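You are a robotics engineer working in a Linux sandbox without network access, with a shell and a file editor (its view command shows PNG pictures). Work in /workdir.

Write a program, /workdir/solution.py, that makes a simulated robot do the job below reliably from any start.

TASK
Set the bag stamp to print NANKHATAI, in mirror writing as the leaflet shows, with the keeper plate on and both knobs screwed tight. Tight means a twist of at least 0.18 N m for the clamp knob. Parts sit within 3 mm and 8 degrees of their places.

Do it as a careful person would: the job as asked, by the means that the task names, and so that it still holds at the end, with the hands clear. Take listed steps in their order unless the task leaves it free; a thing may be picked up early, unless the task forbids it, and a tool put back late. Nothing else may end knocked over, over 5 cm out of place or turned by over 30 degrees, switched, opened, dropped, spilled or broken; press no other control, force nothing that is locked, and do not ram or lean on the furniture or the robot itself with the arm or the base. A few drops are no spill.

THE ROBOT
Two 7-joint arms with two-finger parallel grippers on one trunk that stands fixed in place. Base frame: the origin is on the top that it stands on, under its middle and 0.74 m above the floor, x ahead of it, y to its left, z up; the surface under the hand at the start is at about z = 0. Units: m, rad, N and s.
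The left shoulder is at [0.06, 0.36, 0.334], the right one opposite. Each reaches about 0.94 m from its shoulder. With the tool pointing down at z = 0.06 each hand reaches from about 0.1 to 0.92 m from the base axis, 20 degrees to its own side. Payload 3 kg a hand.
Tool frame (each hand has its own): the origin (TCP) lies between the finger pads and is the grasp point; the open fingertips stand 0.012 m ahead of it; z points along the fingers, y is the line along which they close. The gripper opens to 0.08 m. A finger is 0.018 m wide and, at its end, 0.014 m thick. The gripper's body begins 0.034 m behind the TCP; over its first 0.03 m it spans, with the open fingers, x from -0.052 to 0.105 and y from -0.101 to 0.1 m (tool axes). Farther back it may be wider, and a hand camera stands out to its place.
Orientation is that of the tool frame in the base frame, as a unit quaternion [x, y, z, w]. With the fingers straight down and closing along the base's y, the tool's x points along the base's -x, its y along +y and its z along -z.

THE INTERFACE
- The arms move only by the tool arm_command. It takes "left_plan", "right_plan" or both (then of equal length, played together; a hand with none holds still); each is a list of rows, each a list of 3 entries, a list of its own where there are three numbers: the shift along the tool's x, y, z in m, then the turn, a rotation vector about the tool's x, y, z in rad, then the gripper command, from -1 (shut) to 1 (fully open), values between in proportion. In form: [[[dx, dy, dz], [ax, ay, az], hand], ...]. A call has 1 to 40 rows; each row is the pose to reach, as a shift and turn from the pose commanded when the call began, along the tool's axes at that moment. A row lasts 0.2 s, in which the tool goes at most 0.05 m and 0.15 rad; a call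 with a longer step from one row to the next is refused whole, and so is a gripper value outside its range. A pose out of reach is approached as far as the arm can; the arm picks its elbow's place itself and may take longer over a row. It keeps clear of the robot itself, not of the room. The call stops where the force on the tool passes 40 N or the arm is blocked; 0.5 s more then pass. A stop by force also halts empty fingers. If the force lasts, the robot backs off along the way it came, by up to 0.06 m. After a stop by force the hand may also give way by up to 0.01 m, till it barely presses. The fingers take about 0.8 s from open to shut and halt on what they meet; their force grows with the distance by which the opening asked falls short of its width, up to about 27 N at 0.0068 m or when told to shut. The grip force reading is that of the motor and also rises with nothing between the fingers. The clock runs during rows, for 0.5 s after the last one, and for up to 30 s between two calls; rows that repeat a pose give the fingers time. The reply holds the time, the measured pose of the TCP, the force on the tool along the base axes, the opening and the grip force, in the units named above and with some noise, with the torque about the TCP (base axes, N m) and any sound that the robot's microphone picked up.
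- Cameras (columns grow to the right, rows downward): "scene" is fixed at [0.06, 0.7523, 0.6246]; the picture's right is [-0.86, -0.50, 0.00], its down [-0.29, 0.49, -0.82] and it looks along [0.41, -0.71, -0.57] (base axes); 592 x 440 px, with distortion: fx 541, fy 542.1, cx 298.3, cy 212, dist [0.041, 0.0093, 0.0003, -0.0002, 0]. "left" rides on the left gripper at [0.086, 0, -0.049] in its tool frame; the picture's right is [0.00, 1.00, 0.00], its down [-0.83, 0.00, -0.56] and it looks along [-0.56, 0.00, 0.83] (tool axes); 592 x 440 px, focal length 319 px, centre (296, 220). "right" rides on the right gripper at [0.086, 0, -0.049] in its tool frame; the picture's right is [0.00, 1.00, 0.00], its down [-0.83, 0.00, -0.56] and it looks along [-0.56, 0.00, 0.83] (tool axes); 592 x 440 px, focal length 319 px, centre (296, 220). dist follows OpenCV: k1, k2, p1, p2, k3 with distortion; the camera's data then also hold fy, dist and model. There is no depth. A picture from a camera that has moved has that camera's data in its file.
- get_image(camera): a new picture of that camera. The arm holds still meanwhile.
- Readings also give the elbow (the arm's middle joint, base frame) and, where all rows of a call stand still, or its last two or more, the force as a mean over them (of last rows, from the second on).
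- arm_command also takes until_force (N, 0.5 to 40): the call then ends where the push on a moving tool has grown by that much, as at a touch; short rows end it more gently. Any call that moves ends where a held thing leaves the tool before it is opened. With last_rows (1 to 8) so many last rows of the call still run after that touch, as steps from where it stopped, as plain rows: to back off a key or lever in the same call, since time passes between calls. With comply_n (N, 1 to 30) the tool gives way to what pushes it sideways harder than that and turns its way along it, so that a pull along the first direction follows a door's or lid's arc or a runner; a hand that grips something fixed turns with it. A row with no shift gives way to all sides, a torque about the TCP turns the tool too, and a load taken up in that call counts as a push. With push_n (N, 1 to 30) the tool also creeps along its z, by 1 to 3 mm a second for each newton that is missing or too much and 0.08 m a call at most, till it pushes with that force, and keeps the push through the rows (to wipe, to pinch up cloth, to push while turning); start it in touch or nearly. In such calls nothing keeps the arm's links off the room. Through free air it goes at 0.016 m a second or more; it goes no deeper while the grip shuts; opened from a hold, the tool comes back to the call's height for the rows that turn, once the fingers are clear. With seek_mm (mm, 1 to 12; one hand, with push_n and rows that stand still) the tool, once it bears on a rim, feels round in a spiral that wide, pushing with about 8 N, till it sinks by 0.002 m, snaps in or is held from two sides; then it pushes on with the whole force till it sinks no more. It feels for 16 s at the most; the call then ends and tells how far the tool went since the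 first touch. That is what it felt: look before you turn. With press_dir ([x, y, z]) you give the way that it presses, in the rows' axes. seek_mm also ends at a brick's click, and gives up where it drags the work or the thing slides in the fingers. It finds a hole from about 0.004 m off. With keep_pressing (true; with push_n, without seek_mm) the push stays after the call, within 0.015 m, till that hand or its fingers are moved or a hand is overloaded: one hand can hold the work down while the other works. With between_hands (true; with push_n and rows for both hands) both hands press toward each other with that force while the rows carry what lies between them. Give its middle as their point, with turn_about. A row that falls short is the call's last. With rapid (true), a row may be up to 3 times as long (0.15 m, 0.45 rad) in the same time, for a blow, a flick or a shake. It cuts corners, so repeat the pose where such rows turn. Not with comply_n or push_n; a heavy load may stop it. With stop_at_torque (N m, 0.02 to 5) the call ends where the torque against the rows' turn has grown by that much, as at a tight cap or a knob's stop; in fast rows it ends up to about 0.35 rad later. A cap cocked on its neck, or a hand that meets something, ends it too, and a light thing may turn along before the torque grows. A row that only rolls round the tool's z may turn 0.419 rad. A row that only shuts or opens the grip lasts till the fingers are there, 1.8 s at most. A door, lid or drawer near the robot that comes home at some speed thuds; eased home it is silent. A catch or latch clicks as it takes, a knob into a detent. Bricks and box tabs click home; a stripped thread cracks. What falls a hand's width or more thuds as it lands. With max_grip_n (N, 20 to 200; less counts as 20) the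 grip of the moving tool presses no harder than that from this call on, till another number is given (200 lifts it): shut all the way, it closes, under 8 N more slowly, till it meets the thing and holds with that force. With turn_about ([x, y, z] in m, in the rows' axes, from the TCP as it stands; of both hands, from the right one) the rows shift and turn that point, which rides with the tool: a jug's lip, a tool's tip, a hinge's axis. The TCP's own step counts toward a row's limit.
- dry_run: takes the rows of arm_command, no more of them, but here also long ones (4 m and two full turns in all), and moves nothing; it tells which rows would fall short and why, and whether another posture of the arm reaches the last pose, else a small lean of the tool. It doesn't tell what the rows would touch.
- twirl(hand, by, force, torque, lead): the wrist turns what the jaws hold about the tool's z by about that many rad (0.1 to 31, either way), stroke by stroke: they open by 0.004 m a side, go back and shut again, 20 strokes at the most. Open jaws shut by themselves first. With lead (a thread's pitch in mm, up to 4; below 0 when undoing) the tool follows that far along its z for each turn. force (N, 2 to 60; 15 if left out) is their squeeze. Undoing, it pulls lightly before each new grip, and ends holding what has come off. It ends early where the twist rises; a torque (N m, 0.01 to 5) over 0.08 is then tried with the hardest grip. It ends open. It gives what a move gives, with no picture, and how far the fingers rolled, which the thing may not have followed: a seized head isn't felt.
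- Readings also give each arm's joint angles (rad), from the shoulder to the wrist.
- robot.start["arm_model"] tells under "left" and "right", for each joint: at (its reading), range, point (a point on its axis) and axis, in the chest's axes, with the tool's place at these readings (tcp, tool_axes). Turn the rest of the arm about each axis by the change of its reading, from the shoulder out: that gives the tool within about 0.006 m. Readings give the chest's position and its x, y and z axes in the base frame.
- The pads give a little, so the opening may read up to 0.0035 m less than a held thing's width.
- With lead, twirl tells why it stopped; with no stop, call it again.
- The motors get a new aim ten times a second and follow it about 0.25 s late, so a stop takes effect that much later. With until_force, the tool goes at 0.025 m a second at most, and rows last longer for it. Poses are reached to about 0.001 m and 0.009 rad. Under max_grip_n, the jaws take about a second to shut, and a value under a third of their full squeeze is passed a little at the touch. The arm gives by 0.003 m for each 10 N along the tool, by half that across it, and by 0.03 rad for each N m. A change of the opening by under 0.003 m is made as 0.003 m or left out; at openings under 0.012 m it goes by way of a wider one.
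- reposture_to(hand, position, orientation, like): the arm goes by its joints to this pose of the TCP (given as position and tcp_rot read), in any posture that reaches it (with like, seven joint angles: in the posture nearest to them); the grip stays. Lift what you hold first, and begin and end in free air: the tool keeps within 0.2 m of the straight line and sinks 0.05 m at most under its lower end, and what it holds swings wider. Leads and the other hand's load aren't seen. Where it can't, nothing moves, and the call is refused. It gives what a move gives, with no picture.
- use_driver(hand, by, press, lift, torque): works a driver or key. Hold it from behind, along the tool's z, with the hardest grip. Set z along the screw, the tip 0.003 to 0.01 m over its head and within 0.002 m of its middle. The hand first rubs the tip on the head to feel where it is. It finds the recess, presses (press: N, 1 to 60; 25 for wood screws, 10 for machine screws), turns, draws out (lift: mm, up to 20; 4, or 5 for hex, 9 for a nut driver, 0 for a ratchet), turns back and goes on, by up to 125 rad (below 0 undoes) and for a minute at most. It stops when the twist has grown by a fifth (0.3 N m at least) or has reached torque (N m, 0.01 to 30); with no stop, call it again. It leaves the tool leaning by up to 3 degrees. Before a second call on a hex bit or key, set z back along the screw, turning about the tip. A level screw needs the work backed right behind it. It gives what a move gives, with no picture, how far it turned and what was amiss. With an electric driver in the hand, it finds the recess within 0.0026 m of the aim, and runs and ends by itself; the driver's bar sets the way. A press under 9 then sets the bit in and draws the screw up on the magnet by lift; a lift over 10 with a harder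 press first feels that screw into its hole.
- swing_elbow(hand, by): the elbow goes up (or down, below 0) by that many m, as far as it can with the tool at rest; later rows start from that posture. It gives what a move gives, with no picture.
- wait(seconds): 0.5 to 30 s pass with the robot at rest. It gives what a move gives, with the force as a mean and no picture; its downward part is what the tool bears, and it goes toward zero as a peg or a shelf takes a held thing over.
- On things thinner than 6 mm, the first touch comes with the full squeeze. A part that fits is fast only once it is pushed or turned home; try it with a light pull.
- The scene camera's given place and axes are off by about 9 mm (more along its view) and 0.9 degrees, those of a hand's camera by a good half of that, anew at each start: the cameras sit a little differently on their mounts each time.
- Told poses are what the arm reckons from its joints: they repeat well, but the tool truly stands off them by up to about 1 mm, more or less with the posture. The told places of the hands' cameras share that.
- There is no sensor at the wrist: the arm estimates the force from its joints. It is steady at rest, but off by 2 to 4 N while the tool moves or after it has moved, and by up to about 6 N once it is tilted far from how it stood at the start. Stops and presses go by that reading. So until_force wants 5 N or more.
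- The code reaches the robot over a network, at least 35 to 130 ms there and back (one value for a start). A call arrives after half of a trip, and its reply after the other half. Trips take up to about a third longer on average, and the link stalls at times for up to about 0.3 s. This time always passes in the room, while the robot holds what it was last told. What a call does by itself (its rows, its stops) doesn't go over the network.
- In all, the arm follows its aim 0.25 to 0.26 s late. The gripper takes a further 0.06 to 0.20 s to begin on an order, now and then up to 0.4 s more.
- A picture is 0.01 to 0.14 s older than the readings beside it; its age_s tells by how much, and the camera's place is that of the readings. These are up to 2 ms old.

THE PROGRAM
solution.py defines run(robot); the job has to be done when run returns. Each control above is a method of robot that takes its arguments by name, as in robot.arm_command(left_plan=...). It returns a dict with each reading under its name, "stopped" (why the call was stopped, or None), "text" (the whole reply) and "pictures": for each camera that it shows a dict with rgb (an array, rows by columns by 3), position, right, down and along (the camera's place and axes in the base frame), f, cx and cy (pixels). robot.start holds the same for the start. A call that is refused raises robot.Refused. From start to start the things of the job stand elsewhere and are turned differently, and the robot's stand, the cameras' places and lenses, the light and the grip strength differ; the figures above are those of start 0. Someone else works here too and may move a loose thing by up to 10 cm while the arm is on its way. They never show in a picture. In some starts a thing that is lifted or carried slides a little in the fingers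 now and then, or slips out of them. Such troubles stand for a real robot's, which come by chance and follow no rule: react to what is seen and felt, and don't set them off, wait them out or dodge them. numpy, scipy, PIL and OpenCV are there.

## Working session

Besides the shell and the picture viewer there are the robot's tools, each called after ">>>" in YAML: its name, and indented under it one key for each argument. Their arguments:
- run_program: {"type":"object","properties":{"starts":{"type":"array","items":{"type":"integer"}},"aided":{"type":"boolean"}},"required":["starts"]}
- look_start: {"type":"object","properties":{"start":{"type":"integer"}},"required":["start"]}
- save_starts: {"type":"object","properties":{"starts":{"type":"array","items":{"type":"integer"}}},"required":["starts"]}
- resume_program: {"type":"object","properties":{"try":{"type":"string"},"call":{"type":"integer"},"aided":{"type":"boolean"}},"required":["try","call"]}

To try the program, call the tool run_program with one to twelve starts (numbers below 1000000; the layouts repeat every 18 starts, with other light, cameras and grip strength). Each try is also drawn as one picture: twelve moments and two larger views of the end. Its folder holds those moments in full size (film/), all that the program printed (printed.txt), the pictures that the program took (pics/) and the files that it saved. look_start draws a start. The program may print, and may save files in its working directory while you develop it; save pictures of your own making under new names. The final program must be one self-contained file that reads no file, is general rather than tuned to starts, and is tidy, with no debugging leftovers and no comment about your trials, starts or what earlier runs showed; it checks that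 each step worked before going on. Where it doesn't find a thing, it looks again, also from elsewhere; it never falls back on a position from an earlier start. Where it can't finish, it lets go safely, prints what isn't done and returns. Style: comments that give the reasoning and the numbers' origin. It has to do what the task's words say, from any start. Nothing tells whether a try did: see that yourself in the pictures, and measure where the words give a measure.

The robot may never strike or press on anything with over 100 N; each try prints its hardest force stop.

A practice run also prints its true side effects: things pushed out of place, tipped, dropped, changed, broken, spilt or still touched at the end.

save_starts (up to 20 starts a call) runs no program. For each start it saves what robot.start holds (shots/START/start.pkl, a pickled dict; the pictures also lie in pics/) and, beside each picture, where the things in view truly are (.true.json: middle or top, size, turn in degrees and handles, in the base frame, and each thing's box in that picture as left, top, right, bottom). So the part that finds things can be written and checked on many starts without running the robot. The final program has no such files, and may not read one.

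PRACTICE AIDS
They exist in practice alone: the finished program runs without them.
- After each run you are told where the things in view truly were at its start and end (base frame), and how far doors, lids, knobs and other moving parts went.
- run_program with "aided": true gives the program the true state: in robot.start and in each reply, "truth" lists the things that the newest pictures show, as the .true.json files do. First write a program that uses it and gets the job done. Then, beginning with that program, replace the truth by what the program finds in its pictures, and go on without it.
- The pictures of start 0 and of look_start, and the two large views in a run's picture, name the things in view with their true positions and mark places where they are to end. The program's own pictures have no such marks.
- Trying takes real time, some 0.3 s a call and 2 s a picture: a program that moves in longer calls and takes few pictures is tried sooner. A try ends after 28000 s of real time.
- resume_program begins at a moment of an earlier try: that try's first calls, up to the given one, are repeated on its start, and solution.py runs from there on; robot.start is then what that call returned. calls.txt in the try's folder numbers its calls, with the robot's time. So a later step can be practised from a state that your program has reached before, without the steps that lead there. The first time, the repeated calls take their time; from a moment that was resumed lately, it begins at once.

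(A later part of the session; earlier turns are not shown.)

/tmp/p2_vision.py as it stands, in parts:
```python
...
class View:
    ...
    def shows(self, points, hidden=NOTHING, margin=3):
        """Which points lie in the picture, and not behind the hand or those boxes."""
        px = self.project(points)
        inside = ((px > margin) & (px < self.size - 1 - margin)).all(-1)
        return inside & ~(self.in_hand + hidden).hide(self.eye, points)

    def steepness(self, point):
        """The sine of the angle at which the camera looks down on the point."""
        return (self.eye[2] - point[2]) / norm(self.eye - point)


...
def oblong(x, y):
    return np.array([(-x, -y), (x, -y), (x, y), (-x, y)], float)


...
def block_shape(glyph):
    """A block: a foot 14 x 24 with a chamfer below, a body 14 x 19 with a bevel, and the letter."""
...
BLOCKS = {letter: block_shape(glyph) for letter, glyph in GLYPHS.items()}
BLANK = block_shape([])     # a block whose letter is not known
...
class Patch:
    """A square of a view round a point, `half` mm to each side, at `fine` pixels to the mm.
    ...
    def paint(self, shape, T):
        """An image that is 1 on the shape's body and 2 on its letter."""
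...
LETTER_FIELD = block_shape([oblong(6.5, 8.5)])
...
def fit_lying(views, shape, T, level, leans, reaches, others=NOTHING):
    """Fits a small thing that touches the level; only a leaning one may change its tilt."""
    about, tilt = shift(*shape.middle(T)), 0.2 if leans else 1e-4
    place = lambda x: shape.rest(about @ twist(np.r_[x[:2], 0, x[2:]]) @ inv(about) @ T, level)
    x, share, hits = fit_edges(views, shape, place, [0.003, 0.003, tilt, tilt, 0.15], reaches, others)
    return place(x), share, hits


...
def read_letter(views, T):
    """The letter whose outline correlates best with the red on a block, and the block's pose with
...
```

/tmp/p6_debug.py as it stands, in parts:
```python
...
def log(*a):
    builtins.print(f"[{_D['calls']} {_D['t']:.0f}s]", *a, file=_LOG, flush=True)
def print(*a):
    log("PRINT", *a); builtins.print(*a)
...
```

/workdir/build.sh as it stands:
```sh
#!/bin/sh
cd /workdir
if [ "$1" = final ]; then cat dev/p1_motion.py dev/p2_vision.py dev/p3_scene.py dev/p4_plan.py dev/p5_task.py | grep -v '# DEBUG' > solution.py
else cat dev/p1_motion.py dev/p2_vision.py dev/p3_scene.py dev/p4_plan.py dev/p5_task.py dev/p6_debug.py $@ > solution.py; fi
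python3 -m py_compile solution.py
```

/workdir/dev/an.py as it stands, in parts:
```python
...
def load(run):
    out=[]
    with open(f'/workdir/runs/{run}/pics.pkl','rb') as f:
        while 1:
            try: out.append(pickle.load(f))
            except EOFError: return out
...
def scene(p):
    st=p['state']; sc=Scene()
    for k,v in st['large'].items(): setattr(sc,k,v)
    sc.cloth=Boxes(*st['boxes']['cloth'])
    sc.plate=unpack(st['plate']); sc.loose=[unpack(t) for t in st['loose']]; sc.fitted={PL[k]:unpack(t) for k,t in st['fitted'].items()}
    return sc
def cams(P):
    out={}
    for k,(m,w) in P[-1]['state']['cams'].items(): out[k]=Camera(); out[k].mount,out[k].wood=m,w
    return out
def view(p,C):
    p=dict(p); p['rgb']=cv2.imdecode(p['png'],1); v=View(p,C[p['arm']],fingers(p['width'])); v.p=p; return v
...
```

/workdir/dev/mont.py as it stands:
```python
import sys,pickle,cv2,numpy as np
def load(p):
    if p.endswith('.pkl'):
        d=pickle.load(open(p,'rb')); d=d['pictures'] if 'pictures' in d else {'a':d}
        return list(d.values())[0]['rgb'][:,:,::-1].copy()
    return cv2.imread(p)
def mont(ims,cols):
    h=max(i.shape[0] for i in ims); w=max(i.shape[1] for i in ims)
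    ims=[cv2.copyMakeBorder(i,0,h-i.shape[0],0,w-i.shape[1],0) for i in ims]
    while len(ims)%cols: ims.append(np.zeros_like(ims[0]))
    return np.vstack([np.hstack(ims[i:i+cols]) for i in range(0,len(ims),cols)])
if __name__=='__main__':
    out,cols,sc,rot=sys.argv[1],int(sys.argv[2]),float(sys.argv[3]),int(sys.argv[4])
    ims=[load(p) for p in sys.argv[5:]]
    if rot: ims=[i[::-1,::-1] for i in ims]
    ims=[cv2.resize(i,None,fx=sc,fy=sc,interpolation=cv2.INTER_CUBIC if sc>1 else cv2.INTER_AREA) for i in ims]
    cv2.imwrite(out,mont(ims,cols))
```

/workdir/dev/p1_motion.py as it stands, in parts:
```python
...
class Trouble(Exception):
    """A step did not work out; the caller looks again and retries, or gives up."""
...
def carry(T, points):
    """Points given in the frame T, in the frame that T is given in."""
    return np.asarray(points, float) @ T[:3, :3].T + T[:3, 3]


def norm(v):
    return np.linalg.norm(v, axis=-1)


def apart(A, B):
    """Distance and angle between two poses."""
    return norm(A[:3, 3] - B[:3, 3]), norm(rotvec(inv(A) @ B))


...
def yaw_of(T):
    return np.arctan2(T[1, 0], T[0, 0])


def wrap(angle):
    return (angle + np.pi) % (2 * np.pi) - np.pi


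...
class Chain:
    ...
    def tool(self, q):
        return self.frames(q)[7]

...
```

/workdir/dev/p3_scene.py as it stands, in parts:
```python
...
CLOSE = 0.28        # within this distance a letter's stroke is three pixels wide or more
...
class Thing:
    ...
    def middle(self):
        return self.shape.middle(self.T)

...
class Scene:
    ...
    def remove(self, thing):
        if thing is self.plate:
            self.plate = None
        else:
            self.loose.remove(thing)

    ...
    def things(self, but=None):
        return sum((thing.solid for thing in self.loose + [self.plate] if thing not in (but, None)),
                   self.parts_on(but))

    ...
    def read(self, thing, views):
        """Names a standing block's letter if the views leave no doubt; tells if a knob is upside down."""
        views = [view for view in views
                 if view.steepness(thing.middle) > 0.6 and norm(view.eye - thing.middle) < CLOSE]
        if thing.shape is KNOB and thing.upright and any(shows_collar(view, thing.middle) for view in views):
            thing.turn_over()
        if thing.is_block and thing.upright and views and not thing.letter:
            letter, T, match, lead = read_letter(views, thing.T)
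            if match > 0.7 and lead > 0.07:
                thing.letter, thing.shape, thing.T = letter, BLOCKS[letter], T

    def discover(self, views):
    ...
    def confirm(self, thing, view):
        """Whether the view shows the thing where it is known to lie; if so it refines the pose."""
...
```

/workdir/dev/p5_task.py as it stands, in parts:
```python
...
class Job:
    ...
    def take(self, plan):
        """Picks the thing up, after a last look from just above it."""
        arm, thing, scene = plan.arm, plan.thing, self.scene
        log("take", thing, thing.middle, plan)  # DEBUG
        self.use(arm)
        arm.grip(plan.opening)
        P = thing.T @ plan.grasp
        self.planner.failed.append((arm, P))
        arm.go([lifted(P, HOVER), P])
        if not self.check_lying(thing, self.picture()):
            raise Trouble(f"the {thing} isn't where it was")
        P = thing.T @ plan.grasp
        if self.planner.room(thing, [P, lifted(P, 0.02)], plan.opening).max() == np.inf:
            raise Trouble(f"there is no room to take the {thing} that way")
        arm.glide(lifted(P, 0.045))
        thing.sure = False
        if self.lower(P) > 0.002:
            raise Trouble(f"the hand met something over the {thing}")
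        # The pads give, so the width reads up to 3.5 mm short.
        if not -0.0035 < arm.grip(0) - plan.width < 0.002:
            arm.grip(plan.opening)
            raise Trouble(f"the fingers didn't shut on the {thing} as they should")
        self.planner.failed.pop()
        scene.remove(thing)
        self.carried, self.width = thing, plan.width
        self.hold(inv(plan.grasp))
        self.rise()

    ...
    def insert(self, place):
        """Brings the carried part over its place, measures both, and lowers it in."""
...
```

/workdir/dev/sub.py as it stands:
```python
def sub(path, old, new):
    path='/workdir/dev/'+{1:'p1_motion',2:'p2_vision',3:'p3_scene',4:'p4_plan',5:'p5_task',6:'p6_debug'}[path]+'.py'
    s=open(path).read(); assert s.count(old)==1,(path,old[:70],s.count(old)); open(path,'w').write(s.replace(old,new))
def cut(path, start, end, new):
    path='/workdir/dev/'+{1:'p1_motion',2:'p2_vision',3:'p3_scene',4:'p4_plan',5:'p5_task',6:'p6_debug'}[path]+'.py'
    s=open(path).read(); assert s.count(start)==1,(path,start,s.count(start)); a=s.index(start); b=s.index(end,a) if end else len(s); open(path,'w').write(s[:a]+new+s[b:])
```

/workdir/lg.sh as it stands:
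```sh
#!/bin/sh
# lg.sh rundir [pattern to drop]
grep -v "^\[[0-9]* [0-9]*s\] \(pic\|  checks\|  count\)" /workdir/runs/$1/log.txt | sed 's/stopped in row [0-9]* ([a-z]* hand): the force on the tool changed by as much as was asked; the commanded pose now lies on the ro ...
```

```bash
cd /workdir; export OMP_NUM_THREADS=1; cat > dev/t80.py <<'E'
# every reading of a letter in single views, against the letter finally known
exec(open('/workdir/dev/an.py').read().split("if __name__")[0])
rows=[]
for run in sys.argv[2:]:
    try: P=load(run)
    except Exception as e: continue
    C=cams(P)
    for i,p in enumerate(P[:-1]):
        if p['label'] not in ('take','release','look'): continue
        st=P[i+1]['state']
        if st['large']['holder'] is None or st['large']['mat'] is None: continue
        sc=scene(P[i+1] if p['label']!='take' else p)
        v=None
        for t in sc.loose:
            if not(t.is_block and t.upright and t.letter): continue
            v=v or view(p,C)
            if not(v.steepness(t.middle)>0.6 and norm(v.eye-t.middle)<CLOSE and v.shows(t.middle[None])[0] or p['label']=='take' and norm(v.tool[:2,3]-t.middle[:2])<0.05): continue
            T,share,hits=fit_lying([v],BLANK,t.T,t.level,False,[5,3,2],sc.things(t))
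            if share<0.5: continue
            l,T2,m,lead=read_letter([v],T)
            flip=abs(wrap(yaw_of(T2)-yaw_of(t.T)))>1.5
            patch=Patch(v,carry(T,BLANK.mark),'cream',18,3); f=patch.paint(LETTER_FIELD,T)==2
            rows.append((run,i,p['label'],t.letter,l,flip,m,lead,(patch.seen[f]>0).mean(),v.steepness(t.middle),norm(v.eye-t.middle),norm(v.tool[:2,3]-t.middle[:2])))
pickle.dump(rows,open(sys.argv[1],'wb'))
E
cd runs; A=$(ls -d 025_* 030_* | tr '\n' ' '); B=$(ls -d 026_* 028_* | tr '\n' ' '); cd ..; (python3 dev/t80.py /tmp/r1.pkl $A &  python3 dev/t80.py /tmp/r2.pkl $B; wait); python3 - <<'E'
import pickle,numpy as np
R=pickle.load(open('/tmp/r1.pkl','rb'))+pickle.load(open('/tmp/r2.pkl','rb'))
print(len(R))
bad=[r for r in R if (r[3]!=r[4] or r[5]) and r[6]>0.5]
for r in bad: print(r[:6],np.round(r[6:],2))
good=np.array([r[6:] for r in R if r[3]==r[4] and not r[5]])
print(len(good)); print(np.percentile(good,[1,5,25,50,75],axis=0).round(2))
tk=np.array([r[6:] for r in R if r[2]=='take' and r[11]<0.035 and r[3]==r[4] and not r[5]])
print(len(tk)); print(np.percentile(tk,[0,1,5,25,50,75],axis=0).round(2))
print(len([r for r in R if r[2]=='take' and r[11]<0.035]))
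E
python3 dev/an.py 030_start94 '[50]' 1 2 after
```

```text
3189
('025_start28', 43, 'look', 'A', 'L', np.False_) [0.51 0.01 1.   0.99 0.19 0.03]
('030_start94', 76, 'look', 'I', 'T', np.False_) [0.88 0.27 1.   0.82 0.24 0.15]
('026_start40', 57, 'take', 'I', 'L', np.True_) [0.64 0.08 1.   0.88 0.17 0.09]
('026_start42', 137, 'look', 'H', 'I', np.False_) [0.55 0.18 1.   0.94 0.22 0.  ]
('026_start44', 51, 'look', 'T', 'L', np.True_) [0.74 0.23 1.   0.99 0.18 0.03]
2900
[[0.76 0.08 0.8  0.61 0.11 0.  ]
 [0.82 0.13 0.96 0.64 0.13 0.  ]
 [0.88 0.2  1.   0.76 0.16 0.02]
 [0.9  0.27 1.   0.81 0.19 0.07]
 [0.93 0.33 1.   0.9  0.22 0.1 ]]
363
[[0.81 0.08 1.   0.67 0.12 0.  ]
 [0.82 0.09 1.   0.71 0.13 0.  ]
 [0.85 0.12 1.   0.76 0.13 0.  ]
 [0.89 0.18 1.   0.79 0.14 0.  ]
 [0.91 0.23 1.   0.8  0.15 0.  ]
 [0.94 0.3  1.   0.81 0.15 0.  ]]
363
```

View /workdir/v/a.png

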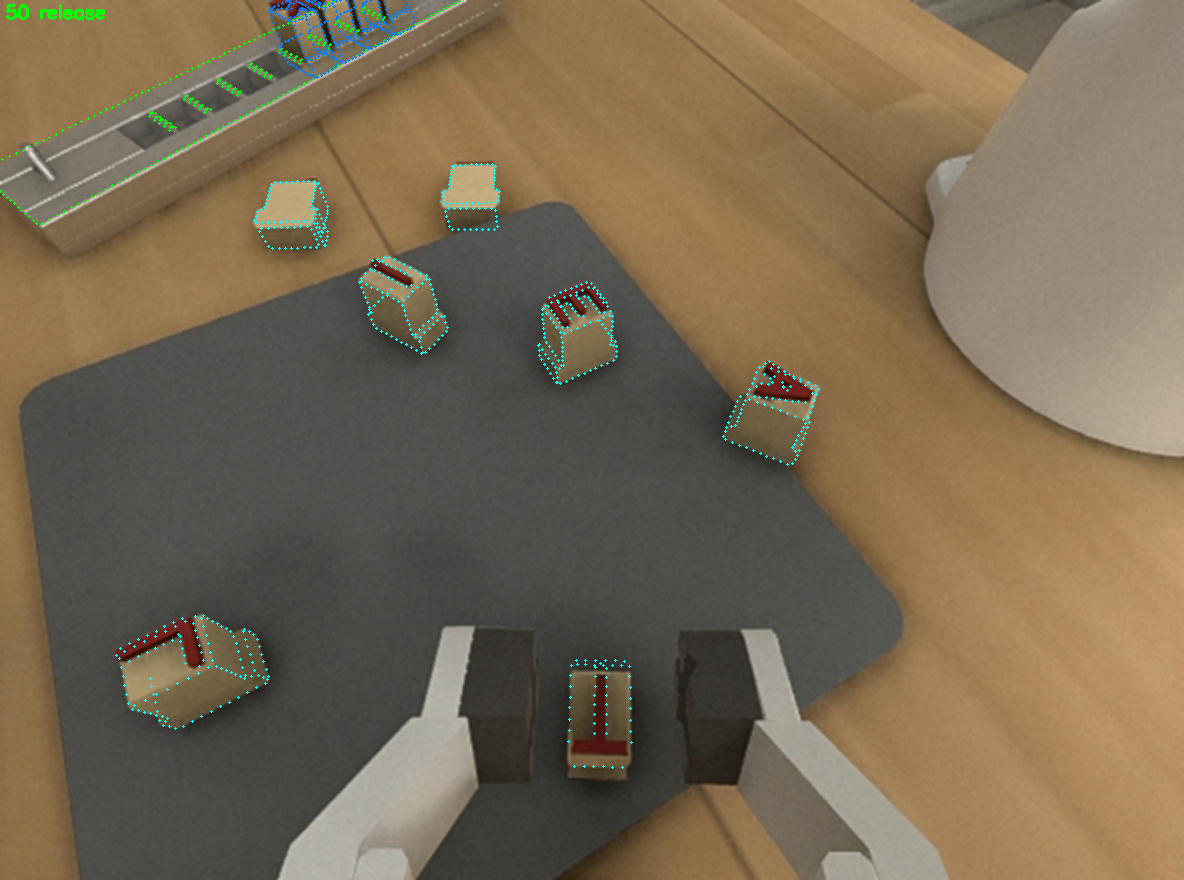

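```bash
cd /workdir; export OMP_NUM_THREADS=1; cat > dev/t81.py <<'E'
# readings as confirm() would make them, with two fields
exec(open('/workdir/dev/an.py').read().split("if __name__")[0])
rows=[]
F=[block_shape([oblong(6.5,8.5)]),block_shape([oblong(7,11)])]
for run in sys.argv[2:]:
    try: P=load(run)
    except Exception as e: continue
    C=cams(P)
    for i,p in enumerate(P[:-1]):
        st=P[i+1]['state']
        if st['large']['holder'] is None or st['large']['mat'] is None: continue
        if p['label'] not in ('take','release'): continue
        sc=scene(P[i+1] if p['label']!='take' else p)
        new=[t for k,t in sc.fitted.items() if k.name not in p['state']['fitted']]
        for k in list(sc.fitted):
            if sc.fitted[k] in new:
                t=sc.fitted.pop(k); t.T=sc.holder@t.T; t.level=0.008; sc.loose.append(t)
        v=None
        for t in sc.loose:
            if not(t.is_block and t.upright and t.letter): continue
            v=v or view(p,C)
            if not(v.steepness(t.middle)>0.6 and norm(v.eye-t.middle)<CLOSE and v.shows(t.middle[None])[0]): continue
            T,share,hits=fit_lying([v],t.shape,t.T,t.level,False,[5,3,2],sc.things(t))
            if share<0.5 or hits<15: continue
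            out=[]
            for LETTER_FIELD in F:
                l,T2,m,lead=read_letter([v],T)
                out.append((l,bool(abs(wrap(yaw_of(T2)-yaw_of(t.T)))>1.5),round(float(m),2),round(float(lead),2)))
            rows.append((run,i,p['label']+('-in' if t in new else ''),t.letter,out))
pickle.dump(rows,open(sys.argv[1],'wb'))
E
cd runs; A=$(ls -d 025_* 030_* | tr '\n' ' '); B=$(ls -d 026_* 028_* | tr '\n' ' '); cd ..; (python3 dev/t81.py /tmp/r1.pkl $A &  python3 dev/t81.py /tmp/r2.pkl $B; wait); python3 - <<'E'
import pickle,numpy as np
R=pickle.load(open('/tmp/r1.pkl','rb'))+pickle.load(open('/tmp/r2.pkl','rb'))
print(len(R))
for r in R:
    if any((o[0]!=r[3] or o[1]) and o[2]>0.6 for o in r[4]) or r[:2]==('030_start94',50): print(r)
for lab in ('take','release','release-in'):
  for k in (0,1):
    S=[r for r in R if r[2]==lab]
    ok=np.array([r[4][k][2:] for r in S if r[4][k][0]==r[3] and not r[4][k][1]])
    print(lab,k,len(S),len(ok),((ok[:,0]>.7)&(ok[:,1]>.07)).sum(),np.percentile(ok,[1,5,50],axis=0).T.round(2).tolist())
E
```

```text
1593
('030_start94', 50, 'release', 'I', [('I', False, 0.83, 0.23), ('I', False, 0.84, 0.22)])
('030_start94', 50, 'release', 'E', [('E', False, 0.9, 0.27), ('E', False, 0.9, 0.2)])
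('030_start94', 50, 'release', 'A', [('A', False, 0.9, 0.24), ('A', False, 0.91, 0.2)])
('030_start94', 50, 'release', 'L', [('L', False, 0.92, 0.36), ('L', False, 0.93, 0.3)])
('030_start94', 50, 'release', 'I', [('I', False, 0.78, 0.07), ('T', False, 0.65, 0.05)])
('026_start40', 57, 'take', 'I', [('L', True, 0.64, 0.11), ('L', True, 0.67, 0.1)])
take 0 920 823 817 [[0.81, 0.85, 0.91], [0.1, 0.13, 0.27]]
take 1 920 818 811 [[0.84, 0.87, 0.93], [0.08, 0.09, 0.21]]
release 0 332 309 307 [[0.78, 0.83, 0.91], [0.11, 0.15, 0.26]]
release 1 332 308 307 [[0.8, 0.84, 0.92], [0.08, 0.13, 0.21]]
release-in 0 341 341 340 [[0.81, 0.84, 0.91], [0.09, 0.12, 0.23]]
release-in 1 341 341 323 [[0.85, 0.88, 0.93], [0.06, 0.07, 0.14]]
```

```bash
cd /workdir; python3 - <<'E'
import sys; sys.path.insert(0,'/workdir/dev')
from sub import *
sub(3,'''        """Names a standing block's letter if the views leave no doubt; tells if a knob is upside down."""
''','''        """Names a standing block's letter if the views leave no doubt, or takes back a name that they
        contradict. Also notes if a knob is upside down."""
''')
sub(3,'''        if thing.is_block and thing.upright and views and not thing.letter:
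            letter, T, match, lead = read_letter(views, thing.T)
            if match > 0.7 and lead > 0.07:
                thing.letter, thing.shape, thing.T = letter, BLOCKS[letter], T
''','''        if thing.is_block and thing.upright and views:
            letter, T, match, lead = read_letter(views, thing.T)
            if match > 0.7 and lead > 0.07:
                if thing.letter and (letter != thing.letter or apart(T, thing.T)[1] > np.pi / 2):
                    log("  REREAD", thing.letter, letter, match, lead)  # DEBUG
                    letter = ""
                thing.letter, thing.shape, thing.T = letter, BLOCKS.get(letter, BLANK), T
''')
sub(5,'''        arm, thing, scene = plan.arm, plan.thing, self.scene
        log("take"''','''        arm, thing, shape = plan.arm, plan.thing, plan.thing.shape
        log("take"''')
sub(5,'''            raise Trouble(f"the {thing} isn't where it was")
''','''            raise Trouble(f"the {thing} isn't where it was")
        if thing.shape is not shape:
            raise Trouble(f"the {thing} reads differently from close by")
''')
sub(5,'''        self.planner.failed.pop()
        scene.remove(thing)
''','''        self.planner.failed.pop()
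        self.scene.remove(thing)
''')
E
for s in 96 100; do echo == $s; ./lg.sh 030_start$s | grep -v "stroke\|lower\|held\|holder 0" | grep -B3 -A3 "PRINT" | cut -c1-150; done; ./lg.sh 030_start93 | grep -B6 -A6 "PRINT the left"| cut -c1-250
```

```text
== 96
[102 187s] REFUSED reposture_to it found no way there; nothing moved
[103 188s] REFUSED reposture_to it found no way there; nothing moved
[104 190s] REFUSED reposture_to it found no way there; nothing moved
[104 190s] PRINT the left arm refuses reposture_to: it found no way there; nothing moved
[112 204s] take block N [0.23 0.41 0.02] right c3.1 w19/29 tilt 33 roll -0 at [ 0.  0. 28.] low 21.0
[134 237s] letter 1 (N) is on
[134 237s] take block A [0.33 0.21 0.02] right c1.3 w19/29 tilt 0 roll 0 at [-4.  0. 26.] low 22.0
--
[457 759s] REFUSED reposture_to it found no way there; nothing moved
[458 761s] REFUSED reposture_to it found no way there; nothing moved
[459 762s] REFUSED reposture_to it found no way there; nothing moved
[459 762s] PRINT the left arm refuses reposture_to: it found no way there; nothing moved
[459 762s] route 1 False 2
[467 776s] take block [0.19 0.37 0.01] left c14.3 w24/34 tilt -15 roll -0 at [-12.   0.   0.] low 5.1
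[469 782s] REFUSED reposture_to it found no way there; nothing moved
[470 784s] REFUSED reposture_to it found no way there; nothing moved
[471 785s] REFUSED reposture_to it found no way there; nothing moved
[472 786s] REFUSED reposture_to it found no way there; nothing moved
[472 786s] PRINT the left arm refuses reposture_to: it found no way there; nothing moved
[480 798s] take block [0.19 0.37 0.01] left c16.5 w24/34 tilt -24 roll -0 at [-12.   0.   6.] low 4.4
[481 800s] route 0 True 2
[494 821s] put down block [0.41 0.48 0.02] tilt -24.03096713658323
--
[837 1374s] knob [(0.88, 61, np.float64(22.2)), (0.87, 60, np.float64(22.4)), (0.26, 18, np.float64(24.8)), (0.14, 10, np.float64(26.3)), (0.3, 21, np
[842 1383s] SHORT (np.float64(0.004289138425719174), np.float64(0.003906685615307879)) [ 0.02  0.56  0.75  2.22 -0.05  0.77 -2.2 ] ['time: 1381.4', 'l
[844 1388s] knob 2 is on
[844 1388s] PRINT The stamp is set to print NANKHATAI.
== 100
[160 271s] take block [0.3  0.07 0.01] left c5.9 w19/29 tilt -21 roll 0 at [-10.   0.  26.] low 2.6
[173 289s] put down block [0.34 0.02 0.03] tilt 61.980737810797955
[185 307s] take block [0.21 0.14 0.01] left c7.2 w14/24 tilt -32 roll -0 at [ 0.  8. 24.] low 1.9
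[186 308s] PRINT the left arm finds no way to [0.19 0.14 0.07]
[194 329s] take block [0.21 0.14 0.01] left c10.0 w14/24 tilt -32 roll -0 at [ 0.  8. 24.] low 1.9
[196 334s] PRINT the left arm finds no way to [0.19 0.14 0.07]
[200 349s] clock 02:53:49 cpu 59 rss 258
[202 350s] take block [0.46 0.08 0.01] left c10.5 w24/34 tilt -9 roll 0 at [-12.   0.   8.] low 5.7
[216 370s] put down block [0.42 0.07 0.02] tilt -9.015757221690519
--
[300 485s] letter 4 (K) is on
[300 485s] take block [0.21 0.14 0.01] left c9.5 w14/24 tilt 59 roll 0 at [-0. 12. 18.] low 1.8
[300 485s] clock 02:55:59 cpu 67 rss 258
[301 487s] PRINT the left arm finds no way to [0.2  0.14 0.08]
[309 506s] take block [0.21 0.14 0.01] left c10.2 w14/24 tilt 2 roll 0 at [-0.  6. 10.] low 5.5
[323 526s] put down block [0.3  0.13 0.03] tilt -5.848984498447622
[329 538s] put down block [0.3  0.13 0.02] tilt -10.175936645020053
[339 551s] take block [0.3  0.12 0.02] left c4.7 w14/24 tilt -35 roll 0 at [ 0.  8. 20.] low 4.6
[345 558s]   new  block@[314. 121.  20.] t98?  
[345 558s] PRINT the block isn't where it was
[359 587s]   new  block@[313. 121.  20.] t98  
[359 587s] take block [0.31 0.12 0.02] left c6.0 w14/24 tilt -32 roll -0 at [ 0.  8. 24.] low 9.9
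[371 601s] put down block [0.34 0.16 0.03] tilt -23.341772461667734
--
[674 1051s] take knob [ 0.23 -0.38  0.01] right c2.8 w25/35 tilt -6 roll 0 at [ 0.  0. 18.] low 13.1
[680 1059s]   new  knob@[ 276. -345.   14.] t0?  
[680 1059s]   gone ['knob@[ 235. -382.   14.] t0 ']
[680 1059s] PRINT the knob isn't where it was
[694 1084s]   new  knob@[ 275. -345.   14.] t0  
[694 1084s] take knob [ 0.28 -0.35  0.01] right c1.6 w25/35 tilt -0 roll -0 at [ 0.  0. 16.] low 12.0
[700 1089s] clock 03:07:15 cpu 106 rss 258
--
[804 1268s] knob [(0.83, 58, np.float64(21.9)), (0.81, 57, np.float64(22.1)), (0.43, 30, np.float64(23.7)), (0.5, 35, np.float64(26.4)), (0.47, 33, np
[809 1276s] SHORT (np.float64(0.0034704918333197158), np.float64(0.0030916152534631457)) [-0.25  0.47  0.81  2.37 -0.05  0.74 -2.3 ] ['time: 1274.7', 
[811 1281s] knob 2 is on
[811 1281s] PRINT The stamp is set to print NANKHATAI.
[505 761s] lower None above 0.1 [-0.6 -0.7  1.3]
[509 768s] stroke 2.62 None
[513 776s] stroke 2.62 None
[516 782s] SHORT (np.float64(0.0030163747286800625), np.float64(0.008181615908160557)) [ 0.4   0.79  0.85  2.18 -1.04  0.67 -0.61] ['time: 780.1', 'left_grip_width: 0.0252', 'left_gripper_force: 40.0'
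[519 787s] SHORT (np.float64(0.003226742601192406), np.float64(0.008246164523181838)) [ 0.81  0.57  0.44  2.24 -0.56  0.44  1.72] ['time: 785.5', 'left_grip_width: 0.0342', 'left_gripper_force: 0.1', 
[525 798s] SHORT (np.float64(0.005544962444367159), np.float64(0.0033936056619181696)) [0.06 0.49 0.45 2.22 0.08 1.22 0.35] ['time: 796.3', 'left_grip_width: 0.0342', 'left_gripper_force: 0.0', 'right
[526 801s] PRINT the left arm stopped: it fell short
[532 811s] find holder 0.88 [ 0.66 -0.68  0.29] -0.26986002900089767
[539 825s] knob [(0.58, 35, np.float64(22.5)), (0.7, 42, np.float64(24.1)), (1.0, 60, np.float64(26.4)), (0.98, 59, np.float64(27.9)), (1.0, 60, np.float64(28.8))] [114.94  -0.07  26.37]
[541 831s] route 1 False 2
[541 831s] steady right [-69.33  -1.54  53.68] -25.000000000000007
[546 848s] holder 0.88 587 [ 0.68  0.17 -0.31] 0.0021021145112822912
[549 853s] lower TOUCH above 7.5 [-1.2 -0.2  1. ]
```

```bash
cd /workdir; ./build.sh final; grep -n -i "#.*\(trial\|start [0-9]\|run\b\|runs\b\|earlier\|debug\|todo\|test\)" solution.py; grep -n "open(\|truth\|pickle\|import " solution.py; grep -n "print(" solution.py; awk 'length > 116' solution.py; python3 - <<'E'
import ast,builtins,symtable
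s=open('/workdir/solution.py').read()
top=symtable.symtable(s,'s','exec'); G={x.get_name() for x in top.get_symbols() if x.is_assigned() or x.is_imported() or x.is_namespace()}|set(dir(builtins))
def walk(t):
    for x in t.get_symbols():
        if x.is_global() and x.is_referenced() and x.get_name() not in G: print('undefined',t.get_name(),x.get_name())
    for c in t.get_children(): walk(c)
walk(top)
E
sed -n '/def take(self/,/def hold/p;/def read(self, thing/,/def discover/p' solution.py; diff <(cat dev/p[1-5]_{motion,vision,scene,plan,task}.py 2>/dev/null | grep -c DEBUG) /dev/null; cp solution.py dev/final1.py
```

```text
767:# The mirrored letters as seen from above with their tops toward +y; holes run clockwise.
845:# The leaflet is an A3 sheet that leans back by 27 degrees from its foot line, which runs along y.
11:import itertools
12:from collections import defaultdict
13:from dataclasses import dataclass, field, replace
15:import cv2
16:import numpy as np
17:from scipy import ndimage
18:from scipy.spatial.transform import Rotation
2076:                print(trouble)
2343:            print(f"{place.name} did not go in")
2385:            print(f"the {self.carried} was lost on the way")
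2573:                print(trouble)
2598:                print(trouble)
2601:        print("Not done: " + "; ".join(missing) if missing else f"The stamp is set to print {WORD}.")
2609:        print(trouble)
    def read(self, thing, views):
        """Names a standing block's letter if the views leave no doubt, or takes back a name that they
        contradict. Also notes if a knob is upside down."""
        views = [view for view in views
                 if view.steepness(thing.middle) > 0.6 and norm(view.eye - thing.middle) < CLOSE]
        if thing.shape is KNOB and thing.upright and any(shows_collar(view, thing.middle) for view in views):
            thing.turn_over()
        if thing.is_block and thing.upright and views:
            letter, T, match, lead = read_letter(views, thing.T)
            if match > 0.7 and lead > 0.07:
                if thing.letter and (letter != thing.letter or apart(T, thing.T)[1] > np.pi / 2):
                    letter = ""
                thing.letter, thing.shape, thing.T = letter, BLOCKS.get(letter, BLANK), T

    def discover(self, views):
    def take(self, plan):
        """Picks the thing up, after a last look from just above it."""
        arm, thing, shape = plan.arm, plan.thing, plan.thing.shape
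        self.use(arm)
        arm.grip(plan.opening)
        P = thing.T @ plan.grasp
        self.planner.failed.append((arm, P))
        arm.go([lifted(P, HOVER), P])
        if not self.check_lying(thing, self.picture()):
            raise Trouble(f"the {thing} isn't where it was")
        if thing.shape is not shape:
            raise Trouble(f"the {thing} reads differently from close by")
        P = thing.T @ plan.grasp
        if self.planner.room(thing, [P, lifted(P, 0.02)], plan.opening).max() == np.inf:
            raise Trouble(f"there is no room to take the {thing} that way")
        arm.glide(lifted(P, 0.045))
        thing.sure = False
        if self.lower(P) > 0.002:
            raise Trouble(f"the hand met something over the {thing}")
        # The pads give, so the width reads up to 3.5 mm short.
        if not -0.0035 < arm.grip(0) - plan.width < 0.002:
            arm.grip(plan.opening)
            raise Trouble(f"the fingers didn't shut on the {thing} as they should")
        self.planner.failed.pop()
        self.scene.remove(thing)
        self.carried, self.width = thing, plan.width
        self.hold(inv(plan.grasp))
        self.rise()

    def hold(self, held):
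1d0
< 28
```

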